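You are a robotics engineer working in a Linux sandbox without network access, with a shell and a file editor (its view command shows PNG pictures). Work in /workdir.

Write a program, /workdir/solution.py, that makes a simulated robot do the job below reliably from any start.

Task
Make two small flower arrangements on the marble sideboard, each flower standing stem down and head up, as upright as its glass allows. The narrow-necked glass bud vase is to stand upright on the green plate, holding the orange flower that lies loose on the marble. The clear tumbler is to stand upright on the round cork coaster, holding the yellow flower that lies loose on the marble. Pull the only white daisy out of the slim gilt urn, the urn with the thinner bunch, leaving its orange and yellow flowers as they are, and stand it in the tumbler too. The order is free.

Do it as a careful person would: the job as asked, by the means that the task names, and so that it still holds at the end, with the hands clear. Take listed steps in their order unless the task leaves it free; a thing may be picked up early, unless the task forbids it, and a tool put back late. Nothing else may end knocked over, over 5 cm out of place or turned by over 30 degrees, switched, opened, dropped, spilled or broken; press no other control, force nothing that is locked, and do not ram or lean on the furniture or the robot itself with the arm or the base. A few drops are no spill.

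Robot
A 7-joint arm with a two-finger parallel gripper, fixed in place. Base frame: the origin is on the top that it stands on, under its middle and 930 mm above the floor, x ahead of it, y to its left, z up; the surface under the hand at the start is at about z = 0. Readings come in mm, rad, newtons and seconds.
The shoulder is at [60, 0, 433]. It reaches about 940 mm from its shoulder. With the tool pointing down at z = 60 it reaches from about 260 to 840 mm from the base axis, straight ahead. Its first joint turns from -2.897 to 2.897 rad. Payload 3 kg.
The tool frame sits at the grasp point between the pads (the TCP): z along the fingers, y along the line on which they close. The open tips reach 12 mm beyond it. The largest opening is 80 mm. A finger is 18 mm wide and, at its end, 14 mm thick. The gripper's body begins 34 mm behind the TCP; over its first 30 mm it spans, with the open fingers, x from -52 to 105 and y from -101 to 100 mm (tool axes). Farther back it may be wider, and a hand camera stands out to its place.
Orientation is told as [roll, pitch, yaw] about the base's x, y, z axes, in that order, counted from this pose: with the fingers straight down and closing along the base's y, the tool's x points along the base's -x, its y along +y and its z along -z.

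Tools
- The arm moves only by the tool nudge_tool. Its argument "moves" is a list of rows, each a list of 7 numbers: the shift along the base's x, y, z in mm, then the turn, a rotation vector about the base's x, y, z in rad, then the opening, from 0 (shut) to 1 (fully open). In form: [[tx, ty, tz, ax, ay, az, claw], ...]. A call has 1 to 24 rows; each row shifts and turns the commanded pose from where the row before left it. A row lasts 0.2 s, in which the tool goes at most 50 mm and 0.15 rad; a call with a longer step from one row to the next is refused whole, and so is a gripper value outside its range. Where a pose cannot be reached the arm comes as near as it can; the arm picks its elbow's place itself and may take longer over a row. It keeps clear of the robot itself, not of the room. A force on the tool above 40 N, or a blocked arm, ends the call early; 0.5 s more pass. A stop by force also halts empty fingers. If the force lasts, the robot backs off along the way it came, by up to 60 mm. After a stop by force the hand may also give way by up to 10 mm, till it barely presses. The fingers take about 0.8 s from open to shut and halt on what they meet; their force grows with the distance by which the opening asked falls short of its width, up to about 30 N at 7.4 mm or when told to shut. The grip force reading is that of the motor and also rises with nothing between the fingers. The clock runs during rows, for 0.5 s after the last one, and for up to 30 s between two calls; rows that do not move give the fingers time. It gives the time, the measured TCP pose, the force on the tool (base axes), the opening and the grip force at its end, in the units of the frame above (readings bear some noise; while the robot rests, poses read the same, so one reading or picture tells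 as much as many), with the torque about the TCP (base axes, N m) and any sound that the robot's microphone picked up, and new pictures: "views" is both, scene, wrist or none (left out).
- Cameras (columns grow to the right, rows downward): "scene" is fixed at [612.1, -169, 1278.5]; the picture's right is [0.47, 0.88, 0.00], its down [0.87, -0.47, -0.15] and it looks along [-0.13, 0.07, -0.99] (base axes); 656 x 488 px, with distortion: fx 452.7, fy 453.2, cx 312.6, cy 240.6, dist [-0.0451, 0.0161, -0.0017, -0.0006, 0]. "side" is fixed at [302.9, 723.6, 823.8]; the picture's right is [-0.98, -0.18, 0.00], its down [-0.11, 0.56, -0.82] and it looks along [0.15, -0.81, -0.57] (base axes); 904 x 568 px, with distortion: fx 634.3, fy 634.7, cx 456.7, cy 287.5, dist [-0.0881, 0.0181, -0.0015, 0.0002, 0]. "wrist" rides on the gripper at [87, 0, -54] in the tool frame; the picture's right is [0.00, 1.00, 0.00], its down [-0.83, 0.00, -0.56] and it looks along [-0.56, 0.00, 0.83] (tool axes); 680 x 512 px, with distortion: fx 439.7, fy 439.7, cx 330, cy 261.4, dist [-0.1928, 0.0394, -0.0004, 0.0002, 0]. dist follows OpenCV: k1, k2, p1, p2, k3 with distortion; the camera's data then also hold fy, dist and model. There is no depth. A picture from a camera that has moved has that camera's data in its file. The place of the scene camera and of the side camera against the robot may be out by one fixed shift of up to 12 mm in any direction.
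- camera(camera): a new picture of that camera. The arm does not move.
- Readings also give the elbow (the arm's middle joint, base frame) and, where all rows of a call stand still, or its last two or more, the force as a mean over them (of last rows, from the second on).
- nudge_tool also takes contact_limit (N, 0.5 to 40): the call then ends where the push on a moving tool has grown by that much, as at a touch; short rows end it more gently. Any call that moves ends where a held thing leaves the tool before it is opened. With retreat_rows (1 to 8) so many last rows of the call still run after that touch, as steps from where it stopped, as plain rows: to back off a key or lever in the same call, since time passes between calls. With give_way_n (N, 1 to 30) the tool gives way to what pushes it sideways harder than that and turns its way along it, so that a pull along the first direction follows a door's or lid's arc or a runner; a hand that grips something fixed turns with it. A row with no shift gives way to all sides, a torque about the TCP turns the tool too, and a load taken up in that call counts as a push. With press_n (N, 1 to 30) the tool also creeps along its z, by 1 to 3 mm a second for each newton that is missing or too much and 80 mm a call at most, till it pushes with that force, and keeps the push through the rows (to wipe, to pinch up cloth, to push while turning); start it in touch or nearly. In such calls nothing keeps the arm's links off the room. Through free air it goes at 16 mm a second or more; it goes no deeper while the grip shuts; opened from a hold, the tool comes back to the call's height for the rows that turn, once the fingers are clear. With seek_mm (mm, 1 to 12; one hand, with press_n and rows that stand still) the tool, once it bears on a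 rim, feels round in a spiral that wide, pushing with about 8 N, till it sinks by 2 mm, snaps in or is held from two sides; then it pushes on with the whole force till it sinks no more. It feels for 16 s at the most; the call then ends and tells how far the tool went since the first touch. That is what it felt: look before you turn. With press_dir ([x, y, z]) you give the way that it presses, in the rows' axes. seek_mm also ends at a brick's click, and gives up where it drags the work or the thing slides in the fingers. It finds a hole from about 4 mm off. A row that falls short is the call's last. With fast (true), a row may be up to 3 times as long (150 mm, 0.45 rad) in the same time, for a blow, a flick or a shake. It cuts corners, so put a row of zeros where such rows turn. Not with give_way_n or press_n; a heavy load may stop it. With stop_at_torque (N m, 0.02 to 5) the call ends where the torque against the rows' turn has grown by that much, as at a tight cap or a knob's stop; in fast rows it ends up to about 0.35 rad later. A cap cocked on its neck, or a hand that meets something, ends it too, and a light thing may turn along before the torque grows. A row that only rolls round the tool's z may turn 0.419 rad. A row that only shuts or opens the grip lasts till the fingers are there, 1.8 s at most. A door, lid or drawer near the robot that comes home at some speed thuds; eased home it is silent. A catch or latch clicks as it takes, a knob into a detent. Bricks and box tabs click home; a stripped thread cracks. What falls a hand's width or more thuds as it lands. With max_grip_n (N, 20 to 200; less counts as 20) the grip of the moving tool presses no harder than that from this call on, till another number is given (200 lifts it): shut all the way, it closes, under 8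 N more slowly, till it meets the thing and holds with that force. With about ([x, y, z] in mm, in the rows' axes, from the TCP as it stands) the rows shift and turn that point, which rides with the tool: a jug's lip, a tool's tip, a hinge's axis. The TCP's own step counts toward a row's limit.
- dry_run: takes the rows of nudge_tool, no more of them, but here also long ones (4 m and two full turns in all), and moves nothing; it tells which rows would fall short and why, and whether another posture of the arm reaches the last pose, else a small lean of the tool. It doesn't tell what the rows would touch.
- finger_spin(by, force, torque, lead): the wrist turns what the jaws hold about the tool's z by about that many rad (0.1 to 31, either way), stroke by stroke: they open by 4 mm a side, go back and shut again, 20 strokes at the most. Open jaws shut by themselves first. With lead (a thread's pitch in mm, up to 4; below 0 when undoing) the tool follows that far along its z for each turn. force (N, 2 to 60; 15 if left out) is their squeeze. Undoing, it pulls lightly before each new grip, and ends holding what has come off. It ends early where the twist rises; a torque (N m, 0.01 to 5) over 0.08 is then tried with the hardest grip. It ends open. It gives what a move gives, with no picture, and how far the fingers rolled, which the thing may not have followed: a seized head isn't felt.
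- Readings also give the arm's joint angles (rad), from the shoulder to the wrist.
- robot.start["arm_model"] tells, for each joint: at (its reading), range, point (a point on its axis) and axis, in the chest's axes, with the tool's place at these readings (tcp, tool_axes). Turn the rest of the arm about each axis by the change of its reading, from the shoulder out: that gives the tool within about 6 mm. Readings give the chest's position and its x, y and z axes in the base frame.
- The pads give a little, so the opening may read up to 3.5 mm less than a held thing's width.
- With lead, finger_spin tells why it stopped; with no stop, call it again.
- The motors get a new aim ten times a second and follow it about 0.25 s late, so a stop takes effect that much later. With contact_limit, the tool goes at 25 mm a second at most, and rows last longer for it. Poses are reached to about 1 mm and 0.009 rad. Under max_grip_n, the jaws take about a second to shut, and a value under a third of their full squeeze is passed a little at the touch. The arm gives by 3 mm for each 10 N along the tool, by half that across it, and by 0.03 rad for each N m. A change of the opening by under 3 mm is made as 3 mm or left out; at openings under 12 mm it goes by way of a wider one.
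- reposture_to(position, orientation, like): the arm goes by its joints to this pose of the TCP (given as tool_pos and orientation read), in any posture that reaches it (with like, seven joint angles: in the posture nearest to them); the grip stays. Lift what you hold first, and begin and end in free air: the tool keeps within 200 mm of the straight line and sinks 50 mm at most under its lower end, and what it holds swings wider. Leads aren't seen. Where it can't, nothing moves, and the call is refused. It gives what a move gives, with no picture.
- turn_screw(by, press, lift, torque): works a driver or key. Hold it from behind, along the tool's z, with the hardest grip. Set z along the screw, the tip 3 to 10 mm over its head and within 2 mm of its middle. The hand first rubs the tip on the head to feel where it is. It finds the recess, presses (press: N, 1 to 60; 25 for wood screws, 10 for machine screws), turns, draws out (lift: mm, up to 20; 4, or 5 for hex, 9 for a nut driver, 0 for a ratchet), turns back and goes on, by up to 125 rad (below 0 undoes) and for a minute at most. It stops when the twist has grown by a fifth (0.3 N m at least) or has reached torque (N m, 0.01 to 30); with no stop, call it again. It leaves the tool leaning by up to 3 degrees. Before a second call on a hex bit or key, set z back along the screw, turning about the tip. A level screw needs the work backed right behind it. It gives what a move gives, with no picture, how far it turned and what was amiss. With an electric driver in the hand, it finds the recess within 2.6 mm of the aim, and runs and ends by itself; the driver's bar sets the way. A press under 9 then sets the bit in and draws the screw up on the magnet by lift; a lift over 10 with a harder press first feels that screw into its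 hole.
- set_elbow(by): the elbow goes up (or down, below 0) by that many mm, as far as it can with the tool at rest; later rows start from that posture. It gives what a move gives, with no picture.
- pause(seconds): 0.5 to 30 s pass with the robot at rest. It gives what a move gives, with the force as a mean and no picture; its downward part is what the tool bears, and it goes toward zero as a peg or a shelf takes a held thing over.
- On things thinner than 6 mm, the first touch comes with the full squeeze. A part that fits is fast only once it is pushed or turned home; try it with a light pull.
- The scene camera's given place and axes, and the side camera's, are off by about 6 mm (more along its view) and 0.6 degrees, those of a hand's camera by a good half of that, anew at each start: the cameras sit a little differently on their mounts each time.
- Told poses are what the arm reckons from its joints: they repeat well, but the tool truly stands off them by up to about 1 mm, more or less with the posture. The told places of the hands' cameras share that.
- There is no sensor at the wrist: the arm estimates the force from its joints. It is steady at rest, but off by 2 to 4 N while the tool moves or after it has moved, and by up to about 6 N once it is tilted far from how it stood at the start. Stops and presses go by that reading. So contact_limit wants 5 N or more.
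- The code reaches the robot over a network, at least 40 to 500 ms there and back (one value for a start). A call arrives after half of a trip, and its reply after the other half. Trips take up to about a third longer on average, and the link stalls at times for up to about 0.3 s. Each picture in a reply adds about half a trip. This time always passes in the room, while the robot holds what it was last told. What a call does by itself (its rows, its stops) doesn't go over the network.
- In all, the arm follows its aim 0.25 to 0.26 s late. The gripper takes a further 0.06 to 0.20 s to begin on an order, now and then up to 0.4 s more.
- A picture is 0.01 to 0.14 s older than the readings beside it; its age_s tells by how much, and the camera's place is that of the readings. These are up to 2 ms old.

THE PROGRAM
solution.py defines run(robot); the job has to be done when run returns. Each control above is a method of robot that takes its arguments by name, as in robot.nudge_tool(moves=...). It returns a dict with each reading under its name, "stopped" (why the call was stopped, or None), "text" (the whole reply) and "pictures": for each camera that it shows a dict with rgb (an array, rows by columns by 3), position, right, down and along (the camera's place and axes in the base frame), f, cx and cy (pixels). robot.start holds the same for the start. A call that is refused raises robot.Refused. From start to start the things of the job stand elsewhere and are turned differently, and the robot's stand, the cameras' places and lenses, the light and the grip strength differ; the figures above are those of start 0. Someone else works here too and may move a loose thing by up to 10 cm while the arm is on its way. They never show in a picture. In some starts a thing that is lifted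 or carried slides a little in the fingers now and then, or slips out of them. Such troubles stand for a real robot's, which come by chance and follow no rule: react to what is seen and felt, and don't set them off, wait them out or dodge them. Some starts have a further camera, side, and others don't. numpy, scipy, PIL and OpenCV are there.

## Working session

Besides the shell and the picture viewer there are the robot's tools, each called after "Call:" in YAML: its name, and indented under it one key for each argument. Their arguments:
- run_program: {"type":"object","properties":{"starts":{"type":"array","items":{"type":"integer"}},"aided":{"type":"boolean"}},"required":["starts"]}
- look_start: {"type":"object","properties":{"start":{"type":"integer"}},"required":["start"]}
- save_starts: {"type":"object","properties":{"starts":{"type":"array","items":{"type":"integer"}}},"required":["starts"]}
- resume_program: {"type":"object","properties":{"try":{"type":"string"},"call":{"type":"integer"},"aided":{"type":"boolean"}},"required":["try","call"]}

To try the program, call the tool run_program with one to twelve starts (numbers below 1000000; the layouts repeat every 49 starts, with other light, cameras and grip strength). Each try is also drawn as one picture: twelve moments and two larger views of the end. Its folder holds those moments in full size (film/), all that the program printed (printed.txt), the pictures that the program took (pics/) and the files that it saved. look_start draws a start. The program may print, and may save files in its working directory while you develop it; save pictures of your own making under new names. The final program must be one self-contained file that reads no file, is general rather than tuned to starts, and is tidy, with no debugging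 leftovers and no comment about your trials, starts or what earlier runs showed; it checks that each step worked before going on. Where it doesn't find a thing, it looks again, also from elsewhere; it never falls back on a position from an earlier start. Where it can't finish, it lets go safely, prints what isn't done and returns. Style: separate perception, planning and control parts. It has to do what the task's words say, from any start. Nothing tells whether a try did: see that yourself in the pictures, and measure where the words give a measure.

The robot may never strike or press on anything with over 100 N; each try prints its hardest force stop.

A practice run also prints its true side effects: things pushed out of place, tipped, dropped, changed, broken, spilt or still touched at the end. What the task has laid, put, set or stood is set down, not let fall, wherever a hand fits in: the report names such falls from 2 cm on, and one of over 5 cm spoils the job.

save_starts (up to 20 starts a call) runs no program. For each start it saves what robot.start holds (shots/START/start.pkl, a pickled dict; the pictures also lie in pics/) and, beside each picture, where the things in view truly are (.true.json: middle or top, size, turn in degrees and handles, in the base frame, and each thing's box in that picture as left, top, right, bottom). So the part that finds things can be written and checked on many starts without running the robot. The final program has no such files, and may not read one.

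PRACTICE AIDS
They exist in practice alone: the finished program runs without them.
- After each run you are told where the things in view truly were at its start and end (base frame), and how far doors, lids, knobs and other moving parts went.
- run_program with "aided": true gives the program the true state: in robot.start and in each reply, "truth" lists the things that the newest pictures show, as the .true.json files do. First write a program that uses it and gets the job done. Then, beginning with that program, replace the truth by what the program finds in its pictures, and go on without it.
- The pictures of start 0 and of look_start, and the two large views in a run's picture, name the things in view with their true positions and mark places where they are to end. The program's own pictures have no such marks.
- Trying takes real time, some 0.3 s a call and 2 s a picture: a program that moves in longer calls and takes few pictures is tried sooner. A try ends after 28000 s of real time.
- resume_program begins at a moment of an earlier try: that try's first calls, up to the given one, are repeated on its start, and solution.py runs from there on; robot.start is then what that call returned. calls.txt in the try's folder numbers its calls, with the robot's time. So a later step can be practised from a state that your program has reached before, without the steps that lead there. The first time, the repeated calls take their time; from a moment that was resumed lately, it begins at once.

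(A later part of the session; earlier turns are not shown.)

```bash
cd /workdir && cat src/20_camera.py src/22_rounds.py
```

```text
# =============================================================================
# Perception: pictures
# =============================================================================

def ramp(value, low, high):
    """0 at low, 1 at high, straight between."""
    return np.clip((value - low) / (high - low), 0, 1)


def within(value, low, high, edge):
    return ramp(value, low - edge, low) * ramp(value, high + edge, high)


def blurred(image, sigma):
    return cv2.GaussianBlur(image, (0, 0), sigma)


def filtered(image, kernel):
    return cv2.filter2D(image, -1, kernel, borderType=cv2.BORDER_CONSTANT)


def white_balanced(rgb):
    """A picture scaled so that the marble, or whatever else is pale, is neutral and of brightness 1."""
    pixels = rgb[::4, ::4].reshape(-1, 3) + np.float32(1)
    high, low = pixels.max(axis=1), pixels.min(axis=1)
    pale = pixels[(low > 0.66 * high) & (high > 90) & (high < 250)]
    if len(pale) < 50:
        return (rgb + np.float32(1)) / np.float32(170)
    white = np.median(pale / pale.mean(axis=1, keepdims=True), axis=0) * np.median(pale)
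    return np.minimum((rgb + 1.0) / white, 256 / white.max()).astype(np.float32)


@dataclass
class Sightings:
    """The wrist camera's sights of an unmoved circle's centre: told poses, and rays in the camera's frame."""
    height: float
    poses: list = field(default_factory=list)
    rays: list = field(default_factory=list)

    def hits(self, correction):
        """Where the rays meet the circle's level, and one over the noise of each."""
        poses = np.array(self.poses) @ correction
        rays = np.einsum('nij,nj->ni', poses[:, :3, :3], self.rays)
        lengths = (self.height - poses[:, 2, 3]) / rays[:, 2]
        return poses[:, :2, 3] + rays[:, :2] * lengths[:, None], -rays[:, 2] / (0.4 + lengths / 700)


class Mount:
    """How the wrist camera truly sits against its told place, learned from circles seen from several sides."""

    SPREAD = np.array([3.0] * 3 + [0.005] * 3)

    def __init__(self):
        self.error, self.pose, self.series = np.zeros(6), np.eye(4), []

    @staticmethod
    def correction(error):
        return make_pose(Rotation.from_rotvec(error[3:]).as_matrix(), error[:3])

    def misses(self, error):
        """By how many times their noise the rays of each series miss their common centre."""
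        misses = [error / self.SPREAD]
        for sightings in self.series:
            hits, weights = sightings.hits(self.correction(error))
            misses.append(((hits - np.average(hits, 0, weights ** 2)) * weights[:, None]).ravel())
        return np.concatenate(misses)

    def leeway(self, *sightings):
        """How far apart some series of sights of an unmoved thing may place it."""
        settled = sum(len(known.rays) - 1 for known in self.series) > 7
        return (3.5 if settled else 6.5) * sum(1 / sights.hits(self.pose)[1].max() for sights in sightings)

    def adjust(self):
        self.error = optimize.least_squares(self.misses, self.error, x_scale=self.SPREAD, loss='soft_l1').x
        self.pose = self.correction(self.error)


class View:
    """A picture with its camera, and maps of how well each pixel matches a material."""

    def __init__(self, picture, mount=None):
        self.rgb = white_balanced(np.asarray(picture['rgb'])[:, :, :3])
        axes = Rotation.from_matrix(np.column_stack([picture['right'], picture['down'], picture['along']]))
        self.told, self.mount = make_pose(axes.as_matrix(), picture['position']), mount
        self.trust = 0.25 if mount is None else 1.0     # a fixed camera's place is known only roughly
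        self.focal = np.array([picture['f'], picture.get('fy', picture['f'])], float)
        self.middle = np.array([picture['cx'], picture['cy']], float)
        self.dist = np.array(picture.get('dist', np.zeros(5)), float)
        self.size = np.array(self.rgb.shape[1::-1])
        self.widest = np.abs(self.undistort(np.array([[0, 0], [0, 1], [1, 0], [1, 1]]) * self.size)).max(axis=0) * 1.05
        self.open = np.pad(np.ones(self.size[::-1] - 4, np.float32), 2)

    @property
    def pose(self):
        return self.told if self.mount is None else self.told @ self.mount.pose

    @property
    def eye(self):
        return self.pose[:3, 3]

    def distort(self, flat):
        k1, k2, p1, p2, k3 = self.dist
        x, y = flat[..., 0], flat[..., 1]
        r2 = x * x + y * y
        gain = 1 + r2 * (k1 + r2 * (k2 + r2 * k3))
        return np.stack([x * gain + 2 * p1 * x * y + p2 * (r2 + 2 * x * x),
                         y * gain + 2 * p2 * x * y + p1 * (r2 + 2 * y * y)], axis=-1)

    def undistort(self, pixels):
        target = (np.asarray(pixels, float) - self.middle) / self.focal
        flat = target.copy()
        for _ in range(20):
            flat = np.clip(flat + target - self.distort(flat), -1.6, 1.6)
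        return flat

    def pixels(self, flat):
        return self.distort(flat) * self.focal + self.middle

    def project(self, points):
        """Pixels (column, row) of points; those out of sight fall just outside the picture."""
        local = to_local(self.pose, points)
        flat = np.clip(local[..., :2] / np.maximum(local[..., 2:], 1e-3), -self.widest, self.widest)
        return self.pixels(flat)

    def rays(self, pixels):
        flat = self.undistort(pixels)
        return unit(np.concatenate([flat, np.ones_like(flat[..., :1])], axis=-1)) @ self.pose[:3, :3].T

    def on_level(self, point, z):
        """Where the sight of a point meets the level plane at height z."""
        return self.eye + (point - self.eye) * (z - self.eye[2]) / (point[2] - self.eye[2])

    def mm_per_pixel(self, points):
        return np.linalg.norm(points - self.eye, axis=-1) / self.focal[0]

    def hull(self, points):
        return cv2.convexHull(self.project(points).astype(np.int32))

    def without(self, bodies):
        """The same view, with the pixels hidden on which some convex bodies (sets of points) appear."""
        view = copy.copy(self)
        view.open = self.open.copy()
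        for points in bodies:
            ahead = points[to_local(self.pose, points)[:, 2] > 15]
            if len(ahead) > len(points) / 2:
                cv2.fillConvexPoly(view.open, self.hull(ahead), 0.0)
        return view

    @staticmethod
    def read(image, pixels):
        return ndimage.map_coordinates(image, pixels.reshape(-1, 2).T[::-1], order=1).reshape(pixels.shape[:-1])

    def sample(self, image, points):
        """A map's values at points, and how far each point is in open sight."""
        pixels = self.project(points)
        return self.read(image, pixels), self.read(self.open, pixels)

    @cached_property
    def hsv(self):
        return cv2.split(cv2.cvtColor(blurred(self.rgb, 0.7), cv2.COLOR_RGB2HSV))

    @cached_property
    def light(self):
        return self.rgb.mean(axis=2)

    @cached_property
    def marble(self):
        _, saturation, value = self.hsv
        return ramp(saturation, 0.16, 0.09) * ramp(value, 0.3, 0.5)

    @cached_property
    def glaze(self):
        hue, saturation, value = self.hsv
        return within(hue, 100, 140, 20) * ramp(saturation, 0.05, 0.36) * ramp(value, 0.12, 0.25)

    @cached_property
    def cork(self):
        hue, saturation, value = self.hsv
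        tinted = ramp(saturation, 0.05, 0.36) * ramp(saturation, 0.72, 0.6)
        return within(hue, 22, 42, 10) * tinted * ramp(value, 0.25, 0.45)

    @cached_property
    def petal(self):
        hue, saturation, value = self.hsv
        return within(hue, 15, 47, 4) * ramp(saturation, 0.62, 0.78) * ramp(value, 0.1, 0.25)

    @cached_property
    def discs(self):
        """The middles of daisies, yellow spots amid white: column, row and radius in pixels."""
        hue, saturation, value = self.hsv
        yellow = (hue > 30) & (hue < 60) & (saturation > 0.66) & (value > 0.15)
        _, _, stats, middles = cv2.connectedComponentsWithStats(yellow.astype(np.uint8))
        white, found = ramp(saturation, 0.3, 0.2) * ramp(value, 0.15, 0.3), []
        for (_, _, width, height, area), middle in zip(stats[1:], middles[1:]):
            radius = max(width, height) / 2
            if area > 12 and area > 1.2 * radius ** 2:
                around = np.sort(self.read(white, middle + circle_points(np.zeros(3), 1.45 * radius + 1.5, 16)[:, :2]))
                if around[2:].mean() > 0.85:
                    found.append((*middle, radius))
        return np.array(found).reshape(-1, 3)

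    def dark_lines(self, width):
        """How much darker than their surroundings the lines up to so many pixels wide are, as a share."""
        size = 2 * int(width / 2 + 2) + 1
        light, disc = blurred(self.light, 0.6), cv2.getStructuringElement(cv2.MORPH_ELLIPSE, (size, size))
        return 1 - light / cv2.morphologyEx(light, cv2.MORPH_CLOSE, disc)

    def stems(self, scale):
        """Stems seen at so many mm per pixel: from near they are green, from afar just thin and dark."""
        hue, saturation, value = self.hsv
        green = within(hue, 62, 104, 8) * ramp(saturation, 0.25, 0.45) * ramp(value, 0.6, 0.42)
        warm = ramp(hue, 58, 48) * ramp(saturation, 0.25, 0.4)
        thin = ramp(self.dark_lines(3 * STEM_RADIUS / scale), 0.15, 0.6) * (1 - warm)
        return np.maximum(green, thin).astype(np.float32)


# =============================================================================
# Perception: the marble, the urns and the round things
# =============================================================================

class Chart:
    """A level grid of points, on which pictures are laid out as seen from straight above."""

    def __init__(self, corner, along, lengths, pitch):
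        first, second = (np.arange(0, length + pitch, pitch) for length in lengths)
        self.points = at_height(corner, 0) + first[:, None, None] * along + second[None, :, None] * np.cross(UP, along)
        self.pitch = pitch

    @classmethod
    def around(cls, middle, reach, pitch):
        return cls(np.asarray(middle) - reach, heading(0), (2 * reach, 2 * reach), pitch)

    @classmethod
    def over(cls, marble, pitch, margin=0.0):
        """The marble ahead of the robot, as far as the arm reaches."""
        side = marble.outward @ np.cross(UP, marble.along)
        edge = marble.back - margin if side > 0 else marble.front + margin
        corner = marble.outward * edge + marble.along * (60 - margin)
        return cls(corner, marble.along, (WORK_LENGTH + 2 * margin, MARBLE_DEPTH + 2 * margin), pitch)

    def lay(self, view, image, z):
        return [layer.astype(np.float32) for layer in view.sample(image, self.points + UP * z)]

    def ring(self, inner, outer):
        reach = int(outer / self.pitch) + 1
        radii = np.hypot(*np.mgrid[-reach:reach + 1, -reach:reach + 1])
        kernel = ramp(radii - inner / self.pitch, -0.5, 0.5) * ramp(outer / self.pitch - radii, -0.5, 0.5)
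        return (kernel / kernel.sum()).astype(np.float32)

    @staticmethod
    def gather(layer, kernel):
        """The mean of a layer's open part under a kernel, and the share that is open."""
        values, seen = layer
        total, share = filtered(values * seen, kernel), filtered(seen, kernel)
        return total / np.maximum(share, 0.05), share

    def peak(self, score):
        index = np.unravel_index(np.argmax(score), score.shape)
        return self.points[index], float(score[index])


def find_marble(views):
    """The marble, from its front edge: the straight border, near the robot, between a pale strip and the floor."""
    chart, votes = Chart((-100, -900, 0), heading(0), (1100, 1800), 7.0), 0
    for view in views:
        floor = 1 - np.maximum.reduce([view.marble, view.glaze, view.petal])
        values, seen = chart.lay(view, view.marble - floor, 0)
        votes = votes + values * seen
    votes, points = np.clip(votes, -1, 1).ravel(), chart.points.reshape(-1, 3)
    step, origin = 2.0, 800
    edges = origin + np.arange(int(MARBLE_DEPTH / 2 / step))
    best, marble = 1500.0, None
    for angle in np.radians(np.arange(0.1, 360, 0.4)):
        below = np.cumsum(np.bincount(np.round(points @ heading(angle) / step).astype(int) + origin, votes, 2 * origin))
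        contrast = sum(weight * (2 * below[edges] - below[edges - band] - below[edges + band])
                       for band, weight in ((200, 0.25), (12, 4.0)))
        if contrast.max() > best:
            best, marble = contrast.max(), Marble(heading(angle), (np.argmax(contrast) + 0.5) * step)
    return marble


def find_urn(views, marble, urn, others=()):
    """The place, apart from other urns, at which an urn's rings best match the petals and gilt in some pictures."""
    chart, score = Chart.over(marble, 4.0, 200.0), 0
    for inner, outer, z, weight in urn.looks:
        means, shares = zip(*(chart.gather(chart.lay(view, view.petal, z), chart.ring(inner, outer)) for view in views))
        trust = np.array(shares) * np.array([view.trust for view in views])[:, None, None]
        score = score + weight * (trust * (np.array(means) - 0.3)).sum(axis=0) / (trust.sum(axis=0) + 0.1)
    allowed = marble.holds(chart.points, 100)
    for other in others:
        allowed &= np.linalg.norm(chart.points - other, axis=-1) > 330
    place, strength = chart.peak(score * allowed)
    return place if strength > 0.45 else None


@dataclass
class Circle:
    centre: np.ndarray
    radius: float
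    share: float    # of its outline that was seen


def circle_matches(view, thing, chart, z):
    """How much each point of a chart looks like the centre of a thing's upper edge at height z."""
    radius = thing.radius
    if thing in SUPPORT:
        blur = float(np.median(view.mm_per_pixel(chart.points[::8, ::8] + UP * z)))
        half = max(1.6, 0.8 * blur, 0.6 * chart.pitch)
        layer = chart.lay(view, ramp(view.dark_lines(RIM_WIDTH / blur), 0.04, 0.4), z)
        on, share = chart.gather(layer, chart.ring(radius - half, radius + half))
        beside = [chart.gather(layer, chart.ring(radius + low * half, radius + high * half))[0]
                  for low, high in ((-4, -2), (2, 4))]
        return (on - 0.5 * sum(beside)) * ramp(share, 0.2, 0.6)
    layer = chart.lay(view, view.glaze if thing is PLATE else view.cork, z)
    inside, share = chart.gather(layer, chart.ring(0.75 * radius, radius))
    return (inside - chart.gather(layer, chart.ring(radius, 1.25 * radius))[0]) * ramp(share, 0.2, 0.6)


def sharpest(responses, offsets):
    """For each row of responses, the offset of the greatest one, between samples."""
    index = np.clip(responses.argmax(axis=1), 1, responses.shape[1] - 2)
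    before, top, after = (responses[np.arange(len(index)), index + k] for k in (-1, 0, 1))
    nudge = np.clip(0.5 * (before - after) / np.minimum(before - 2 * top + after, -1e-9), -1, 1)
    return offsets[index] + nudge * (offsets[1] - offsets[0])


def trace_circle(view, thing, centre):
    """Fits a circle to a thing's edge, found along spokes from about its centre."""
    spokes, radius = circle_points(np.zeros(3), 1.0, 72), thing.radius
    blur = float(view.mm_per_pixel(centre))
    side = max(RIM_WIDTH * 0.6, 2.2 * blur)
    for reach in (2.0 + 2.0 * blur + 0.02 * radius, 1.0 + 1.2 * blur):
        offsets = np.linspace(-reach, reach, 25)
        image = view.light if thing in SUPPORT else view.glaze if thing is PLATE else view.cork
        image = blurred(image, max(0.6, 0.7 / blur))
        (inner, seen_in), (middle, _), (outer, seen_out) = (
            view.sample(image, centre + spokes[:, None] * (radius + offsets + shift)[:, None])
            for shift in (-side, 0, side))
        if thing in SUPPORT:
            found = sharpest((inner + outer) / 2 - middle, offsets)
            beside = np.minimum(inner, outer)
            clear = ((middle < 0.88 * beside) & (beside > 0.3)).any(axis=1)
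        else:
            found = sharpest(ndimage.gaussian_filter1d(-np.gradient(middle, axis=1), 1.5), offsets)
            clear = (inner - outer).max(axis=1) > 0.45
        clear &= (seen_in * seen_out).min(axis=1) > 0.99
        terms, good = np.column_stack([spokes[:, :2], np.ones(len(spokes))]), clear
        for limit in (2.5, 1.5, 1.0):
            if good.sum() < 18:
                return None
            change = np.linalg.lstsq(terms[good], found[good], rcond=None)[0]
            good = clear & (np.abs(terms @ change - found) < limit * (0.3 + 0.5 * blur + 0.008 * radius))
        centre, radius = centre + [*change[:2], 0], radius + change[2]
    return Circle(centre, radius, good.mean())


def find_circle(view, thing, layout, near=None, reach=20.0):
    """A thing's upper edge in a picture, within reach of a place or else anywhere on the marble."""
    pitch = min(thing.radius / 8, 4.0) if thing not in SUPPORT else 1.0 if near is not None else 1.6
    chart = Chart.over(layout.marble, pitch) if near is None else Chart.around(near, reach + 1.4 * thing.radius, pitch)
    allowed = layout.marble.holds(chart.points, 25)
    if near is not None:
        allowed &= np.linalg.norm(chart.points[..., :2] - near[:2], axis=-1) < reach
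    z = thing.height + (near[2] if near is not None else 0.0)
    score = circle_matches(view, thing, chart, z) * allowed
    for _ in range(3):
        place, strength = chart.peak(score)
        if strength < 0.15:
            break
        ground = min(layout.surface(place), PLATE.floor) if thing in SUPPORT else 0.0
        circle = trace_circle(view, thing, view.on_level(at_height(place, z), ground + thing.height))
        if circle and abs(circle.radius - thing.radius) < 0.07 * thing.radius + 0.5 and circle.share > 0.45:
            return circle
        score[np.linalg.norm(chart.points - place, axis=-1) < thing.radius] = 0
    return None


class LeanSearch:
    """Finds a glass that rests aslant on the edge of the plate or the coaster, by shaking many guesses.

    A guess is x and y of the rim's middle, and x and y of the axis times the glass's height.
    """

    SPOKES = circle_points(np.zeros(3), 1.0, 36)

    def __init__(self, views, layout, glass):
        self.views, self.layout, self.glass = views, layout, glass
        self.scales = [float(view.mm_per_pixel(layout.places[glass] + UP * glass.height)) for view in views]
        self.lines = [ramp(view.dark_lines(RIM_WIDTH / scale), 0.04, 0.7) for view, scale in zip(views, self.scales)]

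    def rest(self, guesses):
        """The axes of some guesses, and the edges of their feet and their rims once they touch what is below."""
        glass = self.glass
        axes = unit(np.insert(guesses[:, 2:], 2, glass.height, axis=1))
        across = unit(np.cross(axes, heading(0)))
        spokes = self.SPOKES @ np.stack([across, np.cross(axes, across), axes], axis=1)
        middles = np.insert(guesses[:, :2], 2, 0.0, axis=1)[:, None]
        feet = middles - axes[:, None] * glass.height + spokes * FOOT_RADIUS
        rise = (self.layout.surface(feet) - feet[..., 2]).max(axis=1)[:, None, None] * UP
        return axes, feet + rise, middles + spokes * glass.radius + rise

    def matches(self, guesses, blur):
        """How well the rims of guesses match each picture, blurred by so many mm."""
        rims, found = self.rest(guesses)[2], []
        for view, scale, lines in zip(self.views, self.scales, self.lines):
            dark, seen = view.sample(blurred(lines, blur / scale), rims)
            found.append((dark * seen).sum(axis=1) / np.maximum(seen.sum(axis=1), len(self.SPOKES) / 2))
        return np.array(found)

    def best(self):
        """The middle of the rim and the axis; none unless the rim shows well and the foot is on uneven ground."""
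        random = np.random.default_rng(3)
        guesses = (random.normal(size=(3000, 4)) * [15, 15, 0.25 * self.glass.height, 0.25 * self.glass.height]
                   + [*self.layout.places[self.glass][:2], 0, 0])
        for blur in (4.0, 3.0, 2.0, 1.5, 1.0, 0.7, 0.5):
            kept = guesses[np.argsort(-self.matches(guesses, blur).sum(axis=0))[:40]]
            shake = random.normal(size=(25, *kept.shape)) * random.random((25, 1, 1)) * [blur, blur, 12, 12]
            guesses = np.vstack([kept, *(kept + shake)])
        best = guesses[np.argmax(self.matches(guesses, 0.5).sum(axis=0))][None]
        (axis,), (foot,), (rim,) = self.rest(best)
        self.debug = axis, self.matches(best, 0.5)[:, 0], np.ptp(self.layout.surface(foot)), rim.mean(axis=0)
        if self.matches(best, 0.5).min() < 0.5 or np.ptp(self.layout.surface(foot)) < 3 or axis[2] > 0.997:
            return None
        return rim.mean(axis=0), axis
```

```bash
cd /workdir && cat src/28_observer.py
```

```text
# =============================================================================
# Perception: keeping the layout up to date
# =============================================================================

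THINGS = (SLIM_URN, FULL_URN, PLATE, COASTER, VASE, TUMBLER, DAISY, YELLOW, ORANGE)
FROM_AFAR, FROM_NEAR = 0.1, 0.3     # how well a flower's stem has to match
HUE_BETWEEN = 38.5                  # between orange and yellow petals
CLOSE_BY, SHIFTED = 30.0, 130.0     # how far off a thing is looked for: as measured, and as someone may have moved it


def is_plain(circle, thing):
    """Whether a circle can be trusted by itself: veins in the marble may look like a part of the vase's rim."""
    return thing is not VASE or circle.share > 0.72


def may_be(kind, hue):
    """Whether a marigold of some hue may be of a kind; the backs of its petals look redder than their faces."""
    return hue > HUE_BETWEEN - 1.5 if kind is YELLOW else hue < HUE_BETWEEN + 1.5


class Observer:
    """Holds the layout and changes it by what pictures show."""

    def __init__(self):
        self.layout, self.mount, self.sightings = Layout(), Mount(), {}

    @property
    def missing(self):
        return [thing for thing in THINGS if not self.layout.knows(thing) and thing is not self.layout.held]

    def forget(self, *things):
        for thing in things:
            for table in (self.layout.urns, self.layout.places, self.layout.flowers, self.sightings):
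                table.pop(thing, None)

    def disturb(self, glass):
        """Takes note that a glass may be nudged, so that earlier sights no longer tell its exact place."""
        for thing in (glass, SUPPORT[glass]):
            self.sightings.pop(thing, None)

    def past_urns(self, views, up_to=np.inf):
        """Some views without the parts of the urns that are up to so far from the camera."""
        outlines = urn_outlines(self.layout)
        return [view.without(body for body in outlines if norm(body.mean(axis=0) - view.eye) < up_to) for view in views]

    def note(self, thing, view, circle):
        """Takes in one sight of a round thing; the last few sights of it, unmoved, give its place."""
        places, sightings = self.layout.places, self.sightings.get(thing)
        if view.mount is None:
            places.setdefault(thing, circle.centre - UP * thing.height)
            return
        sight = Sightings(circle.centre[2], [view.told], [unit(to_local(view.pose, circle.centre))])
        if sightings and level_gap(circle.centre, places[thing]) < self.mount.leeway(sightings, sight):
            sightings.poses += sight.poses
            sightings.rays += sight.rays
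        else:
            self.sightings[thing] = sight
            self.mount.series += [sight] * (thing is not COASTER)   # its edge has no sharp height
        self.mount.adjust()
        for known, sightings in self.sightings.items():
            hits, weights = sightings.hits(self.mount.pose)
            places[known] = at_height(np.average(hits[-3:], 0, weights[-3:] ** 2), sightings.height - known.height)

    def spot(self, thing, view, reach=CLOSE_BY):
        """Measures a round thing within reach of its believed place, and tells whether it was seen."""
        place = self.layout.places[thing]
        for limit in sorted({CLOSE_BY, reach}):
            before = norm(place + UP * thing.height - view.eye) if limit == CLOSE_BY and thing in SUPPORT else np.inf
            circle = find_circle(self.past_urns([view], before)[0], thing, self.layout, place, limit)
            if circle and (limit == CLOSE_BY or is_plain(circle, thing)):
                self.note(thing, view, circle)
                return True
        return False

    def lies_still(self, support, view):
        """Whether the colour of a half hidden support fits its believed place about as well as any near it."""
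        chart = Chart.around(self.layout.places[support], 3 * support.radius, support.radius / 16)
        colour, seen = chart.lay(view, view.glaze if support is PLATE else view.cork, support.height)
        evidence = ((colour > 0.35) - np.float32(0.35)) * seen
        fit = filtered(evidence, chart.ring(-chart.pitch, 0.94 * support.radius))
        return fit[48, 48] > fit[16:81, 16:81].max() - 0.08

    def search_round(self, thing, views):
        circles = [find_circle(view, thing, self.layout) for view in views]
        found = [(circle, view) for circle, view in zip(circles, views) if circle and is_plain(circle, thing)]
        if found:
            circle, best = max(found, key=lambda pair: pair[0].share + 0.3 * pair[1].trust)
            self.note(thing, best, circle)
            for view in views:
                if view is not best and view.mount:
                    self.spot(thing, view)

    def match_flower(self, kind, views, holder, least, others, near=None):
        """A flower of some shape in a holder or lying, maybe near a guess, apart from other flowers."""
        if holder is not SLIM_URN:
            heads = [ball_points(other.head, HEAD_RADIUS) for other in others if kind is not DAISY or not holder]
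            views = [view.without(heads) for view in self.past_urns(views)]
        layout = self.layout
        about = near.head if near else layout.floor_of(holder)[0] + UP * 180 if holder else layout.marble.along * 450
        search = FlowerSearch(views, layout, kind, holder, about, others)
        if holder:
            guesses = search.standing_guesses()
        else:
            guesses = search.shaken(near.frame[None], 15.0, 5000) if near else search.lying_guesses()
        flower, stem, head = search.best(guesses)
        hidden_stem = holder is SLIM_URN
        return flower if head > least + 0.1 and (stem > least or hidden_stem) else None

    def measure_flower(self, kind, views, holder):
        """Measures a flower from near, in a holder or else lying, and tells whether it was seen."""
        flowers = self.layout.flowers
        others = [flower for flower in flowers.values() if flower.kind is not kind]
        if holder:
            flower = self.match_flower(kind, views, holder, FROM_NEAR, others)
        else:
            flower = (self.match_flower(kind, views, None, FROM_NEAR, others, flowers[kind])
                      or self.match_flower(kind, views[-1:], None, FROM_NEAR, others))
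            if flower and kind is not DAISY and not may_be(kind, petal_hue(views, flower)):
                return False
        if flower:
            flowers[kind] = flower
        return flower is not None

    def shows_flower(self, flower, view):
        """Whether a picture from close by shows a flower where it is believed to be."""
        search = FlowerSearch([view], self.layout, flower.kind, self.layout.holder_of(flower), flower.head)
        stem, head = search.matches(flower.frame[None], 4.0)[:2, 0]
        return head > 0.25 and (stem > 0.2 or flower.kind is DAISY)

    def search_flowers(self, views):
        flowers = self.layout.flowers
        for kind, holder in ((DAISY, SLIM_URN), (DAISY, TUMBLER), (YELLOW, TUMBLER), (ORANGE, VASE), (DAISY, None)):
            if kind in self.missing and (holder is None or self.layout.knows(holder)):
                if flower := self.match_flower(kind, views, holder, FROM_AFAR, flowers.values()):
                    flowers[kind] = flower
        wanted, lying = [kind for kind in (ORANGE, YELLOW) if kind in self.missing], []
        for kind in wanted:
            if flower := self.match_flower(kind, views, None, FROM_AFAR, [*flowers.values(), *lying]):
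                lying.append(flower)
        hues = [petal_hue(views, flower) for flower in lying]
        for flower, hue in zip(lying, hues):
            kind = wanted[-1] if hue > (np.mean(hues) if len(hues) == 2 else HUE_BETWEEN) else wanted[0]
            if may_be(kind, hue):
                flowers[kind] = Flower(kind, flower.frame)

    def survey(self, views):
        """Searches some pictures for all that is missing."""
        layout = self.layout
        layout.marble = layout.marble or find_marble(views)
        for urn in (SLIM_URN, FULL_URN):
            if not layout.knows(urn):
                place = find_urn(views, layout.marble, urn, layout.urns.values()) if layout.marble else None
                if place is None:
                    return
                layout.urns[urn] = place
        for thing in self.missing:
            if isinstance(thing, Round):
                self.search_round(thing, self.past_urns(views))
        self.search_flowers(views)
```

```bash
cd /workdir && cat src/50_job.py
```

```text
# =============================================================================
# The job: going places and looking
# =============================================================================

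# Tilts of the line of sight, each with its cost.
FROM_ABOVE = ((0.0, 0.0), (0.3, 0.2), (0.6, 1.0))
STEEPLY = ((0.3, 0.0), (0.55, 0.3), (0.8, 1.0))
ASLANT = ((0.8, 0.0), (0.6, 0.5), (1.0, 0.5))
SPARE_LOOKS = 2


def required(plan, what):
    if plan is None:
        raise Setback(f'no way was found to {what}')
    return plan


class Looker:
    """Takes the arm along free ways, and to where its camera sees what has to be measured."""

    def __init__(self, robot):
        self.arm, self.observer = Arm(robot), Observer()
        self.layout = self.observer.layout
        self.load = NO_LOAD     # balls that cover what is in the hand
        self.flower = None      # a flower in the hand, in the tool frame
        self.inspected = set()  # the glasses that were seen closely since the hand last took or left anything
        self.rough_marble = find_marble([self.view('scene')]) or Marble(heading(np.pi / 2), 0.0)

    @property
    def marble(self):
        return self.layout.marble or self.rough_marble

    @property
    def hand(self):
        return Hand(max(self.arm.asked_opening, 5.0), self.load)

    @property
    def knows_room(self):
        return len(self.layout.urns) == 2

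    @property
    def room(self):
        return room_of(self.layout) if self.knows_room else blind_room(self.marble)

    def begin(self, manoeuvre, what):
        """Takes the arm to the posture in which a manoeuvre begins."""
        goal = required(manoeuvre, what).joints
        over = self.layout.marble if self.layout.held else None
        self.arm.travel(required(find_way(self.arm.joints, goal, self.room, self.hand, over), what))
        return manoeuvre

    def view(self, camera='wrist'):
        view = View(self.arm.picture(camera), self.observer.mount if camera == 'wrist' else None)
        in_hand = self.flower.moved(self.arm.pose).outline() if self.flower else []
        return view.without(robot_outline(self.arm.joints, self.arm.opening) + in_hand)

    def look(self, target, distance, tilts, ignore=(), unlike=()):
        raised = SIGHT_PAST_BLOOM if self.layout.held else SIGHT_PAST_FINGERS
        for farther in (1.0, 1.3, 1.7):
            options = look_options(self.layout, target, distance * farther, self.hand, tilts, ignore, unlike, raised)
            if plan := cheapest(options, self.arm.joints):
                break
        self.begin(plan, 'a place to look from')
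        return self.view()

    def go_to_lookout(self, aside):
        pose = lookout_pose(bearing(self.marble.along) + aside)
        self.begin(cheapest([Manoeuvre([Leg(pose, self.room, self.hand)])], self.arm.joints), 'a lookout')

    def surveys(self):
        """Sets of pictures of the whole marble: from the lookouts, then from nearer and from other sides."""
        if not self.knows_room:
            pose = self.arm.pose
            self.arm.move([make_pose(pose[:3, :3], heading(bearing(pose[:3, 3])) * 330 + UP * 680)], 40.0)
        views = []
        for lookouts in ((-0.7, 0.0), (0.45, -0.35)):
            if not views or not self.knows_room:
                for aside in lookouts:
                    self.go_to_lookout(aside)
                    views += [self.view()] if views else [self.view(), self.view('scene')]
                yield views
        for tilts in (STEEPLY, ASLANT) if self.knows_room else ():
            marble = self.marble
            for ahead in (250.0, 500.0, 750.0):
                target, views = marble.along * ahead + marble.outward * (marble.front - 0.45 * MARBLE_DEPTH), []
                for _ in range(2):
                    views.append(self.look(target + UP * 60, 480.0, tilts, unlike=views))
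                yield views

    def search(self, _):
        """Looks for all that is missing."""
        for views in self.surveys():
            self.observer.survey(views)
            if not self.observer.missing:
                return
        raise Setback('not found: ' + ', '.join(thing.name for thing in self.observer.missing))

    def locate(self, thing, looks, rise=0.0, distance=250.0, tilts=STEEPLY):
        """Measures a round thing in so many close looks, with more from elsewhere if it doesn't show or has moved."""
        layout, views, good = self.layout, [], []
        while len(good) < looks:
            if len(views) >= looks + SPARE_LOOKS:
                self.observer.forget(thing, *layout.kinds_in(thing))
                raise Setback(f'the {thing.name} is not where it was')
            place, contents = layout.places[thing], layout.kinds_in(thing)
            target = place + UP * (thing.height + rise)
            views.append(self.look(target, distance, tilts, [thing, SWAY, *contents], views))
            if self.observer.spot(thing, views[-1], SHIFTED):
                shift = at_height(layout.places[thing] - place, 0)
                good = (good if norm(shift) < CLOSE_BY else []) + views[-1:]
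                for kind in contents:
                    layout.flowers[kind] = Flower(kind, shifted(layout.flowers[kind].frame, shift))
        return good

    def study(self, kind, holder, views, looks):
        """Measures a flower in at least so many pictures, with more from elsewhere; gives none if it doesn't show."""
        views = list(views)
        while len(views) < looks or not self.observer.measure_flower(kind, views, holder):
            if len(views) >= looks + SPARE_LOOKS:
                self.observer.forget(kind, *[SLIM_URN] * (holder is SLIM_URN))
                return []
            flower = self.layout.flowers[kind]
            if holder is SLIM_URN:
                views.append(self.look(flower.head, 230.0, ASLANT if views else STEEPLY, [kind, holder], views))
            elif holder:
                views.append(self.look(flower.at(150), 330.0, ASLANT, [kind, holder, SWAY], views))
            else:
                views.append(self.look(flower.at(125), 330.0, FROM_ABOVE, [kind], views))
        return views

    def inspect(self, glass):
        """Measures a glass, its support and the flowers in it from two sides."""
        layout = self.layout
        kinds = [kind for kind in (DAISY, YELLOW, ORANGE) if kind in layout.kinds_in(glass)]
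        views = self.locate(glass, 2, 150.0 - glass.height, 380.0, ASLANT) if kinds else self.locate(glass, 2)
        support = SUPPORT[glass]
        if layout.is_done(glass) and not any([self.observer.spot(support, view) for view in views]):
            self.locate(support, 1)
        try:
            lost = [kind.name for kind in kinds if not self.study(kind, glass, views, 2)]
        finally:
            self.observer.forget(*[SWAY] * (glass is TUMBLER))
        if lost:
            raise Setback(f'not seen in the {glass.name}: ' + ', '.join(lost))
        self.inspected.add(glass)


# =============================================================================
# The job: taking and leaving things
# =============================================================================

TOUCH_RANGE = 7.0       # how much higher or lower than planned a thing may come to rest


class Handler(Looker):
    """Picks up and sets down glasses and flowers, and checks each stage."""

    def __init__(self, robot):
        super().__init__(robot)
        self.way_out = []       # poses that lead the hand out of where it is
        self.failed = []        # the first poses of the picks that have come to nothing since the last good one
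        self.glass_frame = self.riders = None   # a held glass and the flowers in it, in the tool frame
        self.origin = self.tracker = None       # where a held glass stood; what follows a held flower

    @property
    def foot(self):
        """Where the foot of the held glass is."""
        return (self.arm.pose @ self.glass_frame)[:3, 3]

    def begin_pick(self, plan, thing):
        what = f'take the {thing.name}'
        self.failed.append(required(plan, what).poses[0])
        return self.begin(plan, what).poses

    def take(self, thing, load):
        self.arm.set_opening(0.0)
        self.inspected.clear()
        if not self.arm.grips:
            raise Setback(f'the fingers missed the {thing.name}')
        self.layout.held, self.load, self.failed = thing, load, []
        self.observer.forget(*self.layout.kinds_in(thing), thing)

    def let_go(self, opening):
        self.arm.set_opening(opening)
        self.layout.held, self.load, self.flower = None, NO_LOAD, None

    def back_out(self):
        """After a setback: opens the hand if nothing is in it, and leaves the way it came."""
        if self.arm.asked_opening == 0 and not (self.layout.held and self.arm.grips):
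            self.let_go(APPROACH_OPENING.get(self.layout.held, STEM_OPENING))
        self.arm.glide(self.way_out, 8.0, BUMP_FORCE)
        self.way_out = []

    def pick_glass(self, glass):
        arm, layout, support = self.arm, self.layout, SUPPORT[glass]
        arm.set_opening(APPROACH_OPENING[glass])
        self.locate(support, 1, tilts=FROM_ABOVE, distance=330.0)
        self.inspect(glass)
        if layout.is_done(glass):
            return
        planned = layout.places[glass]
        pick = plan_glass_pick(layout, glass, layout.places[support] + UP * support.floor, arm.joints, self.failed)
        self.way_out, grip = self.begin_pick(pick, glass)[:1], pick.note
        arm.set_opening(grip.opening)
        for stretch in (grip.poses[1:2], grip.poses[2:]):
            if not self.observer.spot(glass, self.view(), SHIFTED) or level_gap(layout.places[glass], planned) > 12:
                raise Setback(f'the {glass.name} has moved')
            self.way_out.insert(0, arm.pose)
            arm.move([shifted(pose, layout.places[glass] - planned) for pose in stretch], 6.0, BUMP_FORCE)
        self.origin, self.glass_frame = layout.places[glass], held_frame(grip, planned)
        self.riders = [layout.flowers[kind].in_frame(arm.pose) for kind in layout.kinds_in(glass)]
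        self.take(glass, glass_load(layout, glass, shifted(grip.upright, self.origin - planned)))
        self.way_out = []
        arm.move([shifted(arm.pose, UP * 20)], 8.0)

    def carry_glass(self, glass, goal):
        arm = self.arm
        carries = glass_carries(self.layout, glass, self.glass_frame, self.load, arm.pose, goal)
        arm.move(required(cheapest(carries, arm.joints, stay=True), f'carry the {glass.name}').poses[1:-3], 20.0)
        if not arm.grips:
            raise Setback(f'the {glass.name} has slipped')

    def lower_glass(self, glass):
        """Sets the held glass down where it is, and leaves it."""
        arm, layout, foot = self.arm, self.layout, self.foot
        place = at_height(foot, layout.surface(foot))
        if not arm.touch(shifted(arm.pose, place - foot - UP * 2 * TOUCH_RANGE)):
            raise Setback(f'the {glass.name} met nothing to stand on')
        self.let_go(APPROACH_OPENING[glass])
        layout.places[glass] = place
        layout.flowers.update({rider.kind: rider.moved(arm.pose) for rider in self.riders})
        far, near = glass_approach(glass, arm.pose)
        self.way_out = [far]
        arm.move([near, far], 10.0)
        self.way_out = []
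        self.observer.spot(glass, self.view())

    def place_glass(self, glass):
        support = SUPPORT[glass]
        self.carry_glass(glass, self.layout.places[support] + UP * support.floor)
        view = self.view()
        if not self.observer.lies_still(support, view):
            if not self.observer.spot(support, view, SHIFTED):
                self.observer.forget(support)
            if not self.layout.knows(support) or level_gap(self.layout.places[support], self.foot) > 6:
                raise Setback(f'the {support.name} has moved')
        self.lower_glass(glass)

    def put_glass_back(self, glass):
        self.carry_glass(glass, self.origin)
        self.lower_glass(glass)

    def pick_flower(self, kind):
        arm, layout = self.arm, self.layout
        arm.set_opening(STEM_OPENING)
        holder = layout.holder_of(layout.flowers[kind])
        views = self.study(kind, holder, [], 1 if holder is None and kind is not DAISY else 2)
        if not views:
            raise Setback(f'the {kind.name} is not where it was')
        if layout.is_done(kind):
            return
        planned = layout.flowers[kind]
        poses = self.begin_pick(plan_flower_pick(layout, planned, arm.joints, self.failed), kind)
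        views.append(self.view())
        if not self.observer.shows_flower(planned, views[-1]) or not self.observer.measure_flower(kind, views, holder):
            raise Setback(f'the {kind.name} has moved')
        flower = layout.flowers[kind]
        poses = realigned(poses, planned, flower)
        self.way_out = poses[:1]
        arm.move(poses[:2], 5.0, BUMP_FORCE)
        if holder in SUPPORT:
            self.observer.disturb(holder)
        self.take(kind, flower_load(flower.in_frame(arm.pose)))
        view = self.view()
        self.flower = pinched(flower.in_frame(arm.pose))
        self.tracker = HeadTracker(view, arm.pose, self.flower)
        self.way_out = poses[2:]
        arm.move(poses[2:3], 6.0)
        self.way_out = poses[3:]
        arm.move(poses[3:], 15.0)
        self.way_out = []

    def follow_flower(self):
        """Measures anew how the held flower sits between the fingers."""
        flower = self.tracker.follow(self.view())
        if flower is None or not self.arm.grips:
            raise Setback(f'the {self.layout.held.name} has slipped')
        self.flower, self.load = flower, flower_load(flower)

    def steer(self, stance, stage):
        """Takes the held flower to a stage of its insertion, and again if it slid on the way or came short."""
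        for _ in range(4):
            goal = insertion(self.layout, self.flower, stance).poses[stage]
            stem = self.flower.at([0.0, self.flower.kind.hold])
            if np.abs(to_base(goal, stem) - to_base(self.arm.pose, stem)).max() < 1.8:
                break
            self.arm.move([goal], 4.0, BUMP_FORCE)
            self.follow_flower()

    def approach_glass(self, kind):
        """Brings the held flower above its glass, and tells how it is to stand there."""
        layout, glass = self.layout, GLASS_FOR[kind]
        self.follow_flower()
        self.locate(glass, 1, distance=340.0 if layout.kinds_in(glass) else 290.0)
        self.follow_flower()
        stance = self.begin(plan_insertion(layout, self.flower, self.arm.joints), f'the {glass.name}').note
        self.follow_flower()
        self.steer(stance, 0)
        return stance

    def seat_flower(self, kind, stance):
        """Lowers the held flower into its glass, eases it against the wall, and stands its tip on the floor."""
        arm = self.arm
        self.observer.disturb(GLASS_FOR[kind])
        for stage in (1, 2):
            self.way_out.insert(0, arm.pose)
            self.steer(stance, stage)
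        down = insertion(self.layout, self.flower, stance).poses[-1]
        if kind is DAISY:   # so slanting a stem would turn in the fingers before the floor is felt
            arm.move([down], 1.0, BUMP_FORCE)
        else:
            arm.move([shifted(down, UP * HOVER)], 1.0, BUMP_FORCE)
            if not arm.touch(shifted(down, -UP * 2 * TOUCH_RANGE), 1.0):
                raise Setback(f'the {kind.name} met no floor')
        self.follow_flower()

    def insert_flower(self, kind):
        self.seat_flower(kind, self.approach_glass(kind))
        self.leave_flower(kind)

    def leave_flower(self, kind):
        """Lets go of a flower in its glass, and takes the hand away."""
        arm, layout = self.arm, self.layout
        layout.flowers[kind] = self.flower.moved(arm.pose)
        self.let_go(FULL_OPENING)
        self.way_out = []
        retreat = cheapest(retreats(layout, kind, arm.pose), arm.joints, stay=True)
        if GLASS_FOR[kind] is TUMBLER:
            layout.places[SWAY] = layout.places[TUMBLER]
        arm.move(retreat.poses[1:] if retreat else [shifted(arm.pose, -arm.pose[:3, 2] * 60)], 12.0)

    def lay_flower_down(self, kind):
        arm = self.arm
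        poses = self.begin(cheapest(lay_downs(self.layout, self.flower), arm.joints), f'lay the {kind.name} down').poses
        self.way_out = poses[2:]
        arm.touch(shifted(poses[1], -UP * 3))
        self.layout.flowers[kind] = self.flower.moved(arm.pose)
        self.let_go(STEM_OPENING)
        self.back_out()

    def lower_flower(self, _):
        """The last resort: lets go of a flower once it has met whatever is below it."""
        above = self.arm.pose
        self.arm.touch(make_pose(above[:3, :3], at_height(above[:3, 3], RESTING_HEAD)))
        self.let_go(STEM_OPENING)
        self.arm.glide([above], 10.0, BUMP_FORCE)


# =============================================================================
# The job: choosing the next step
# =============================================================================

MOST_STEPS = 80
MOST_TAKES = {TUMBLER: 5, VASE: 5, DAISY: 6, YELLOW: 8, ORANGE: 6}


class Job(Handler):
    """Does whatever the layout still lacks, step by step, till all is seen to be in place."""

    def __init__(self, robot):
        super().__init__(robot)
        self.takes = Counter()      # how often each thing was in the hand
        self.tries = Counter()      # of each step, since the hand last took or left anything

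    def wanted_steps(self):
        """The steps that would help, the most pressing first: a method, its thing, and how often to try it."""
        layout, held, missing = self.layout, self.layout.held, frozenset(self.observer.missing)
        if held in SUPPORT:
            steps = [(self.place_glass, held, 3)] * layout.knows(SUPPORT[held])
            return steps + [(self.put_glass_back, held, 1), (self.lower_glass, held, 2)]
        if held:
            step = (self.insert_flower, held, 3) if layout.knows(GLASS_FOR[held]) else (self.search, missing, 1)
            return [step, (self.lay_flower_down, held, 2), (self.lower_flower, held, 1)]
        steps = [(self.inspect, TUMBLER, 2)] * (layout.knows(SWAY) and layout.knows(TUMBLER))
        steps += [(self.search, missing, 2)] * bool(missing)
        if not self.knows_room:
            return steps
        to_take = [thing for thing, most in MOST_TAKES.items()
                   if layout.knows(thing) and not layout.is_done(thing) and self.takes[thing] < most]
        steps += [(self.pick_glass, glass, 5) for glass in SUPPORT if glass in to_take and layout.knows(SUPPORT[glass])]
        steps += [(self.pick_flower, kind, 5) if glass in self.inspected else (self.inspect, glass, 2)
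                  for kind, glass in GLASS_FOR.items() if kind in to_take and layout.is_done(glass)]
        unseen = [glass for glass in SUPPORT if layout.knows(glass) and glass not in self.inspected]
        return steps + [(self.inspect, glass, 2) for glass in unseen]

    def next_step(self):
        for method, thing, most in self.wanted_steps():
            if self.tries[method, thing] < most:
                return method, thing
        return None

    def attempt(self, method, thing):
        """Runs a step and counts it, unless it is a look that succeeds."""
        held = self.layout.held
        self.tries[method, thing] += 1
        try:
            method(thing)
            if method in (self.inspect, self.search):
                del self.tries[method, thing]
        except Setback as setback:
            print(f'Setback: {setback}.')
            self.back_out()
        if self.layout.held is not held:
            self.takes[self.layout.held] += 1
            self.tries.clear()

    def run(self):
        for count in range(2 * MOST_STEPS):
            step = self.next_step()
            if step is None or (count >= MOST_STEPS and not self.layout.held):
                break
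            self.attempt(*step)
        self.let_go(FULL_OPENING)
        self.attempt(self.go_to_lookout, 0.0)
        undone = [f'the {thing.name} does not stand upright {"on" if thing in SUPPORT else "in"} the {goal.name}'
                  for thing, goal in {**SUPPORT, **GLASS_FOR}.items() if not self.layout.is_done(thing)]
        print('Not done: ' + '; '.join(undone) + '.' if undone else 'Both arrangements are made.')


def run(robot):
    Job(robot).run()
```

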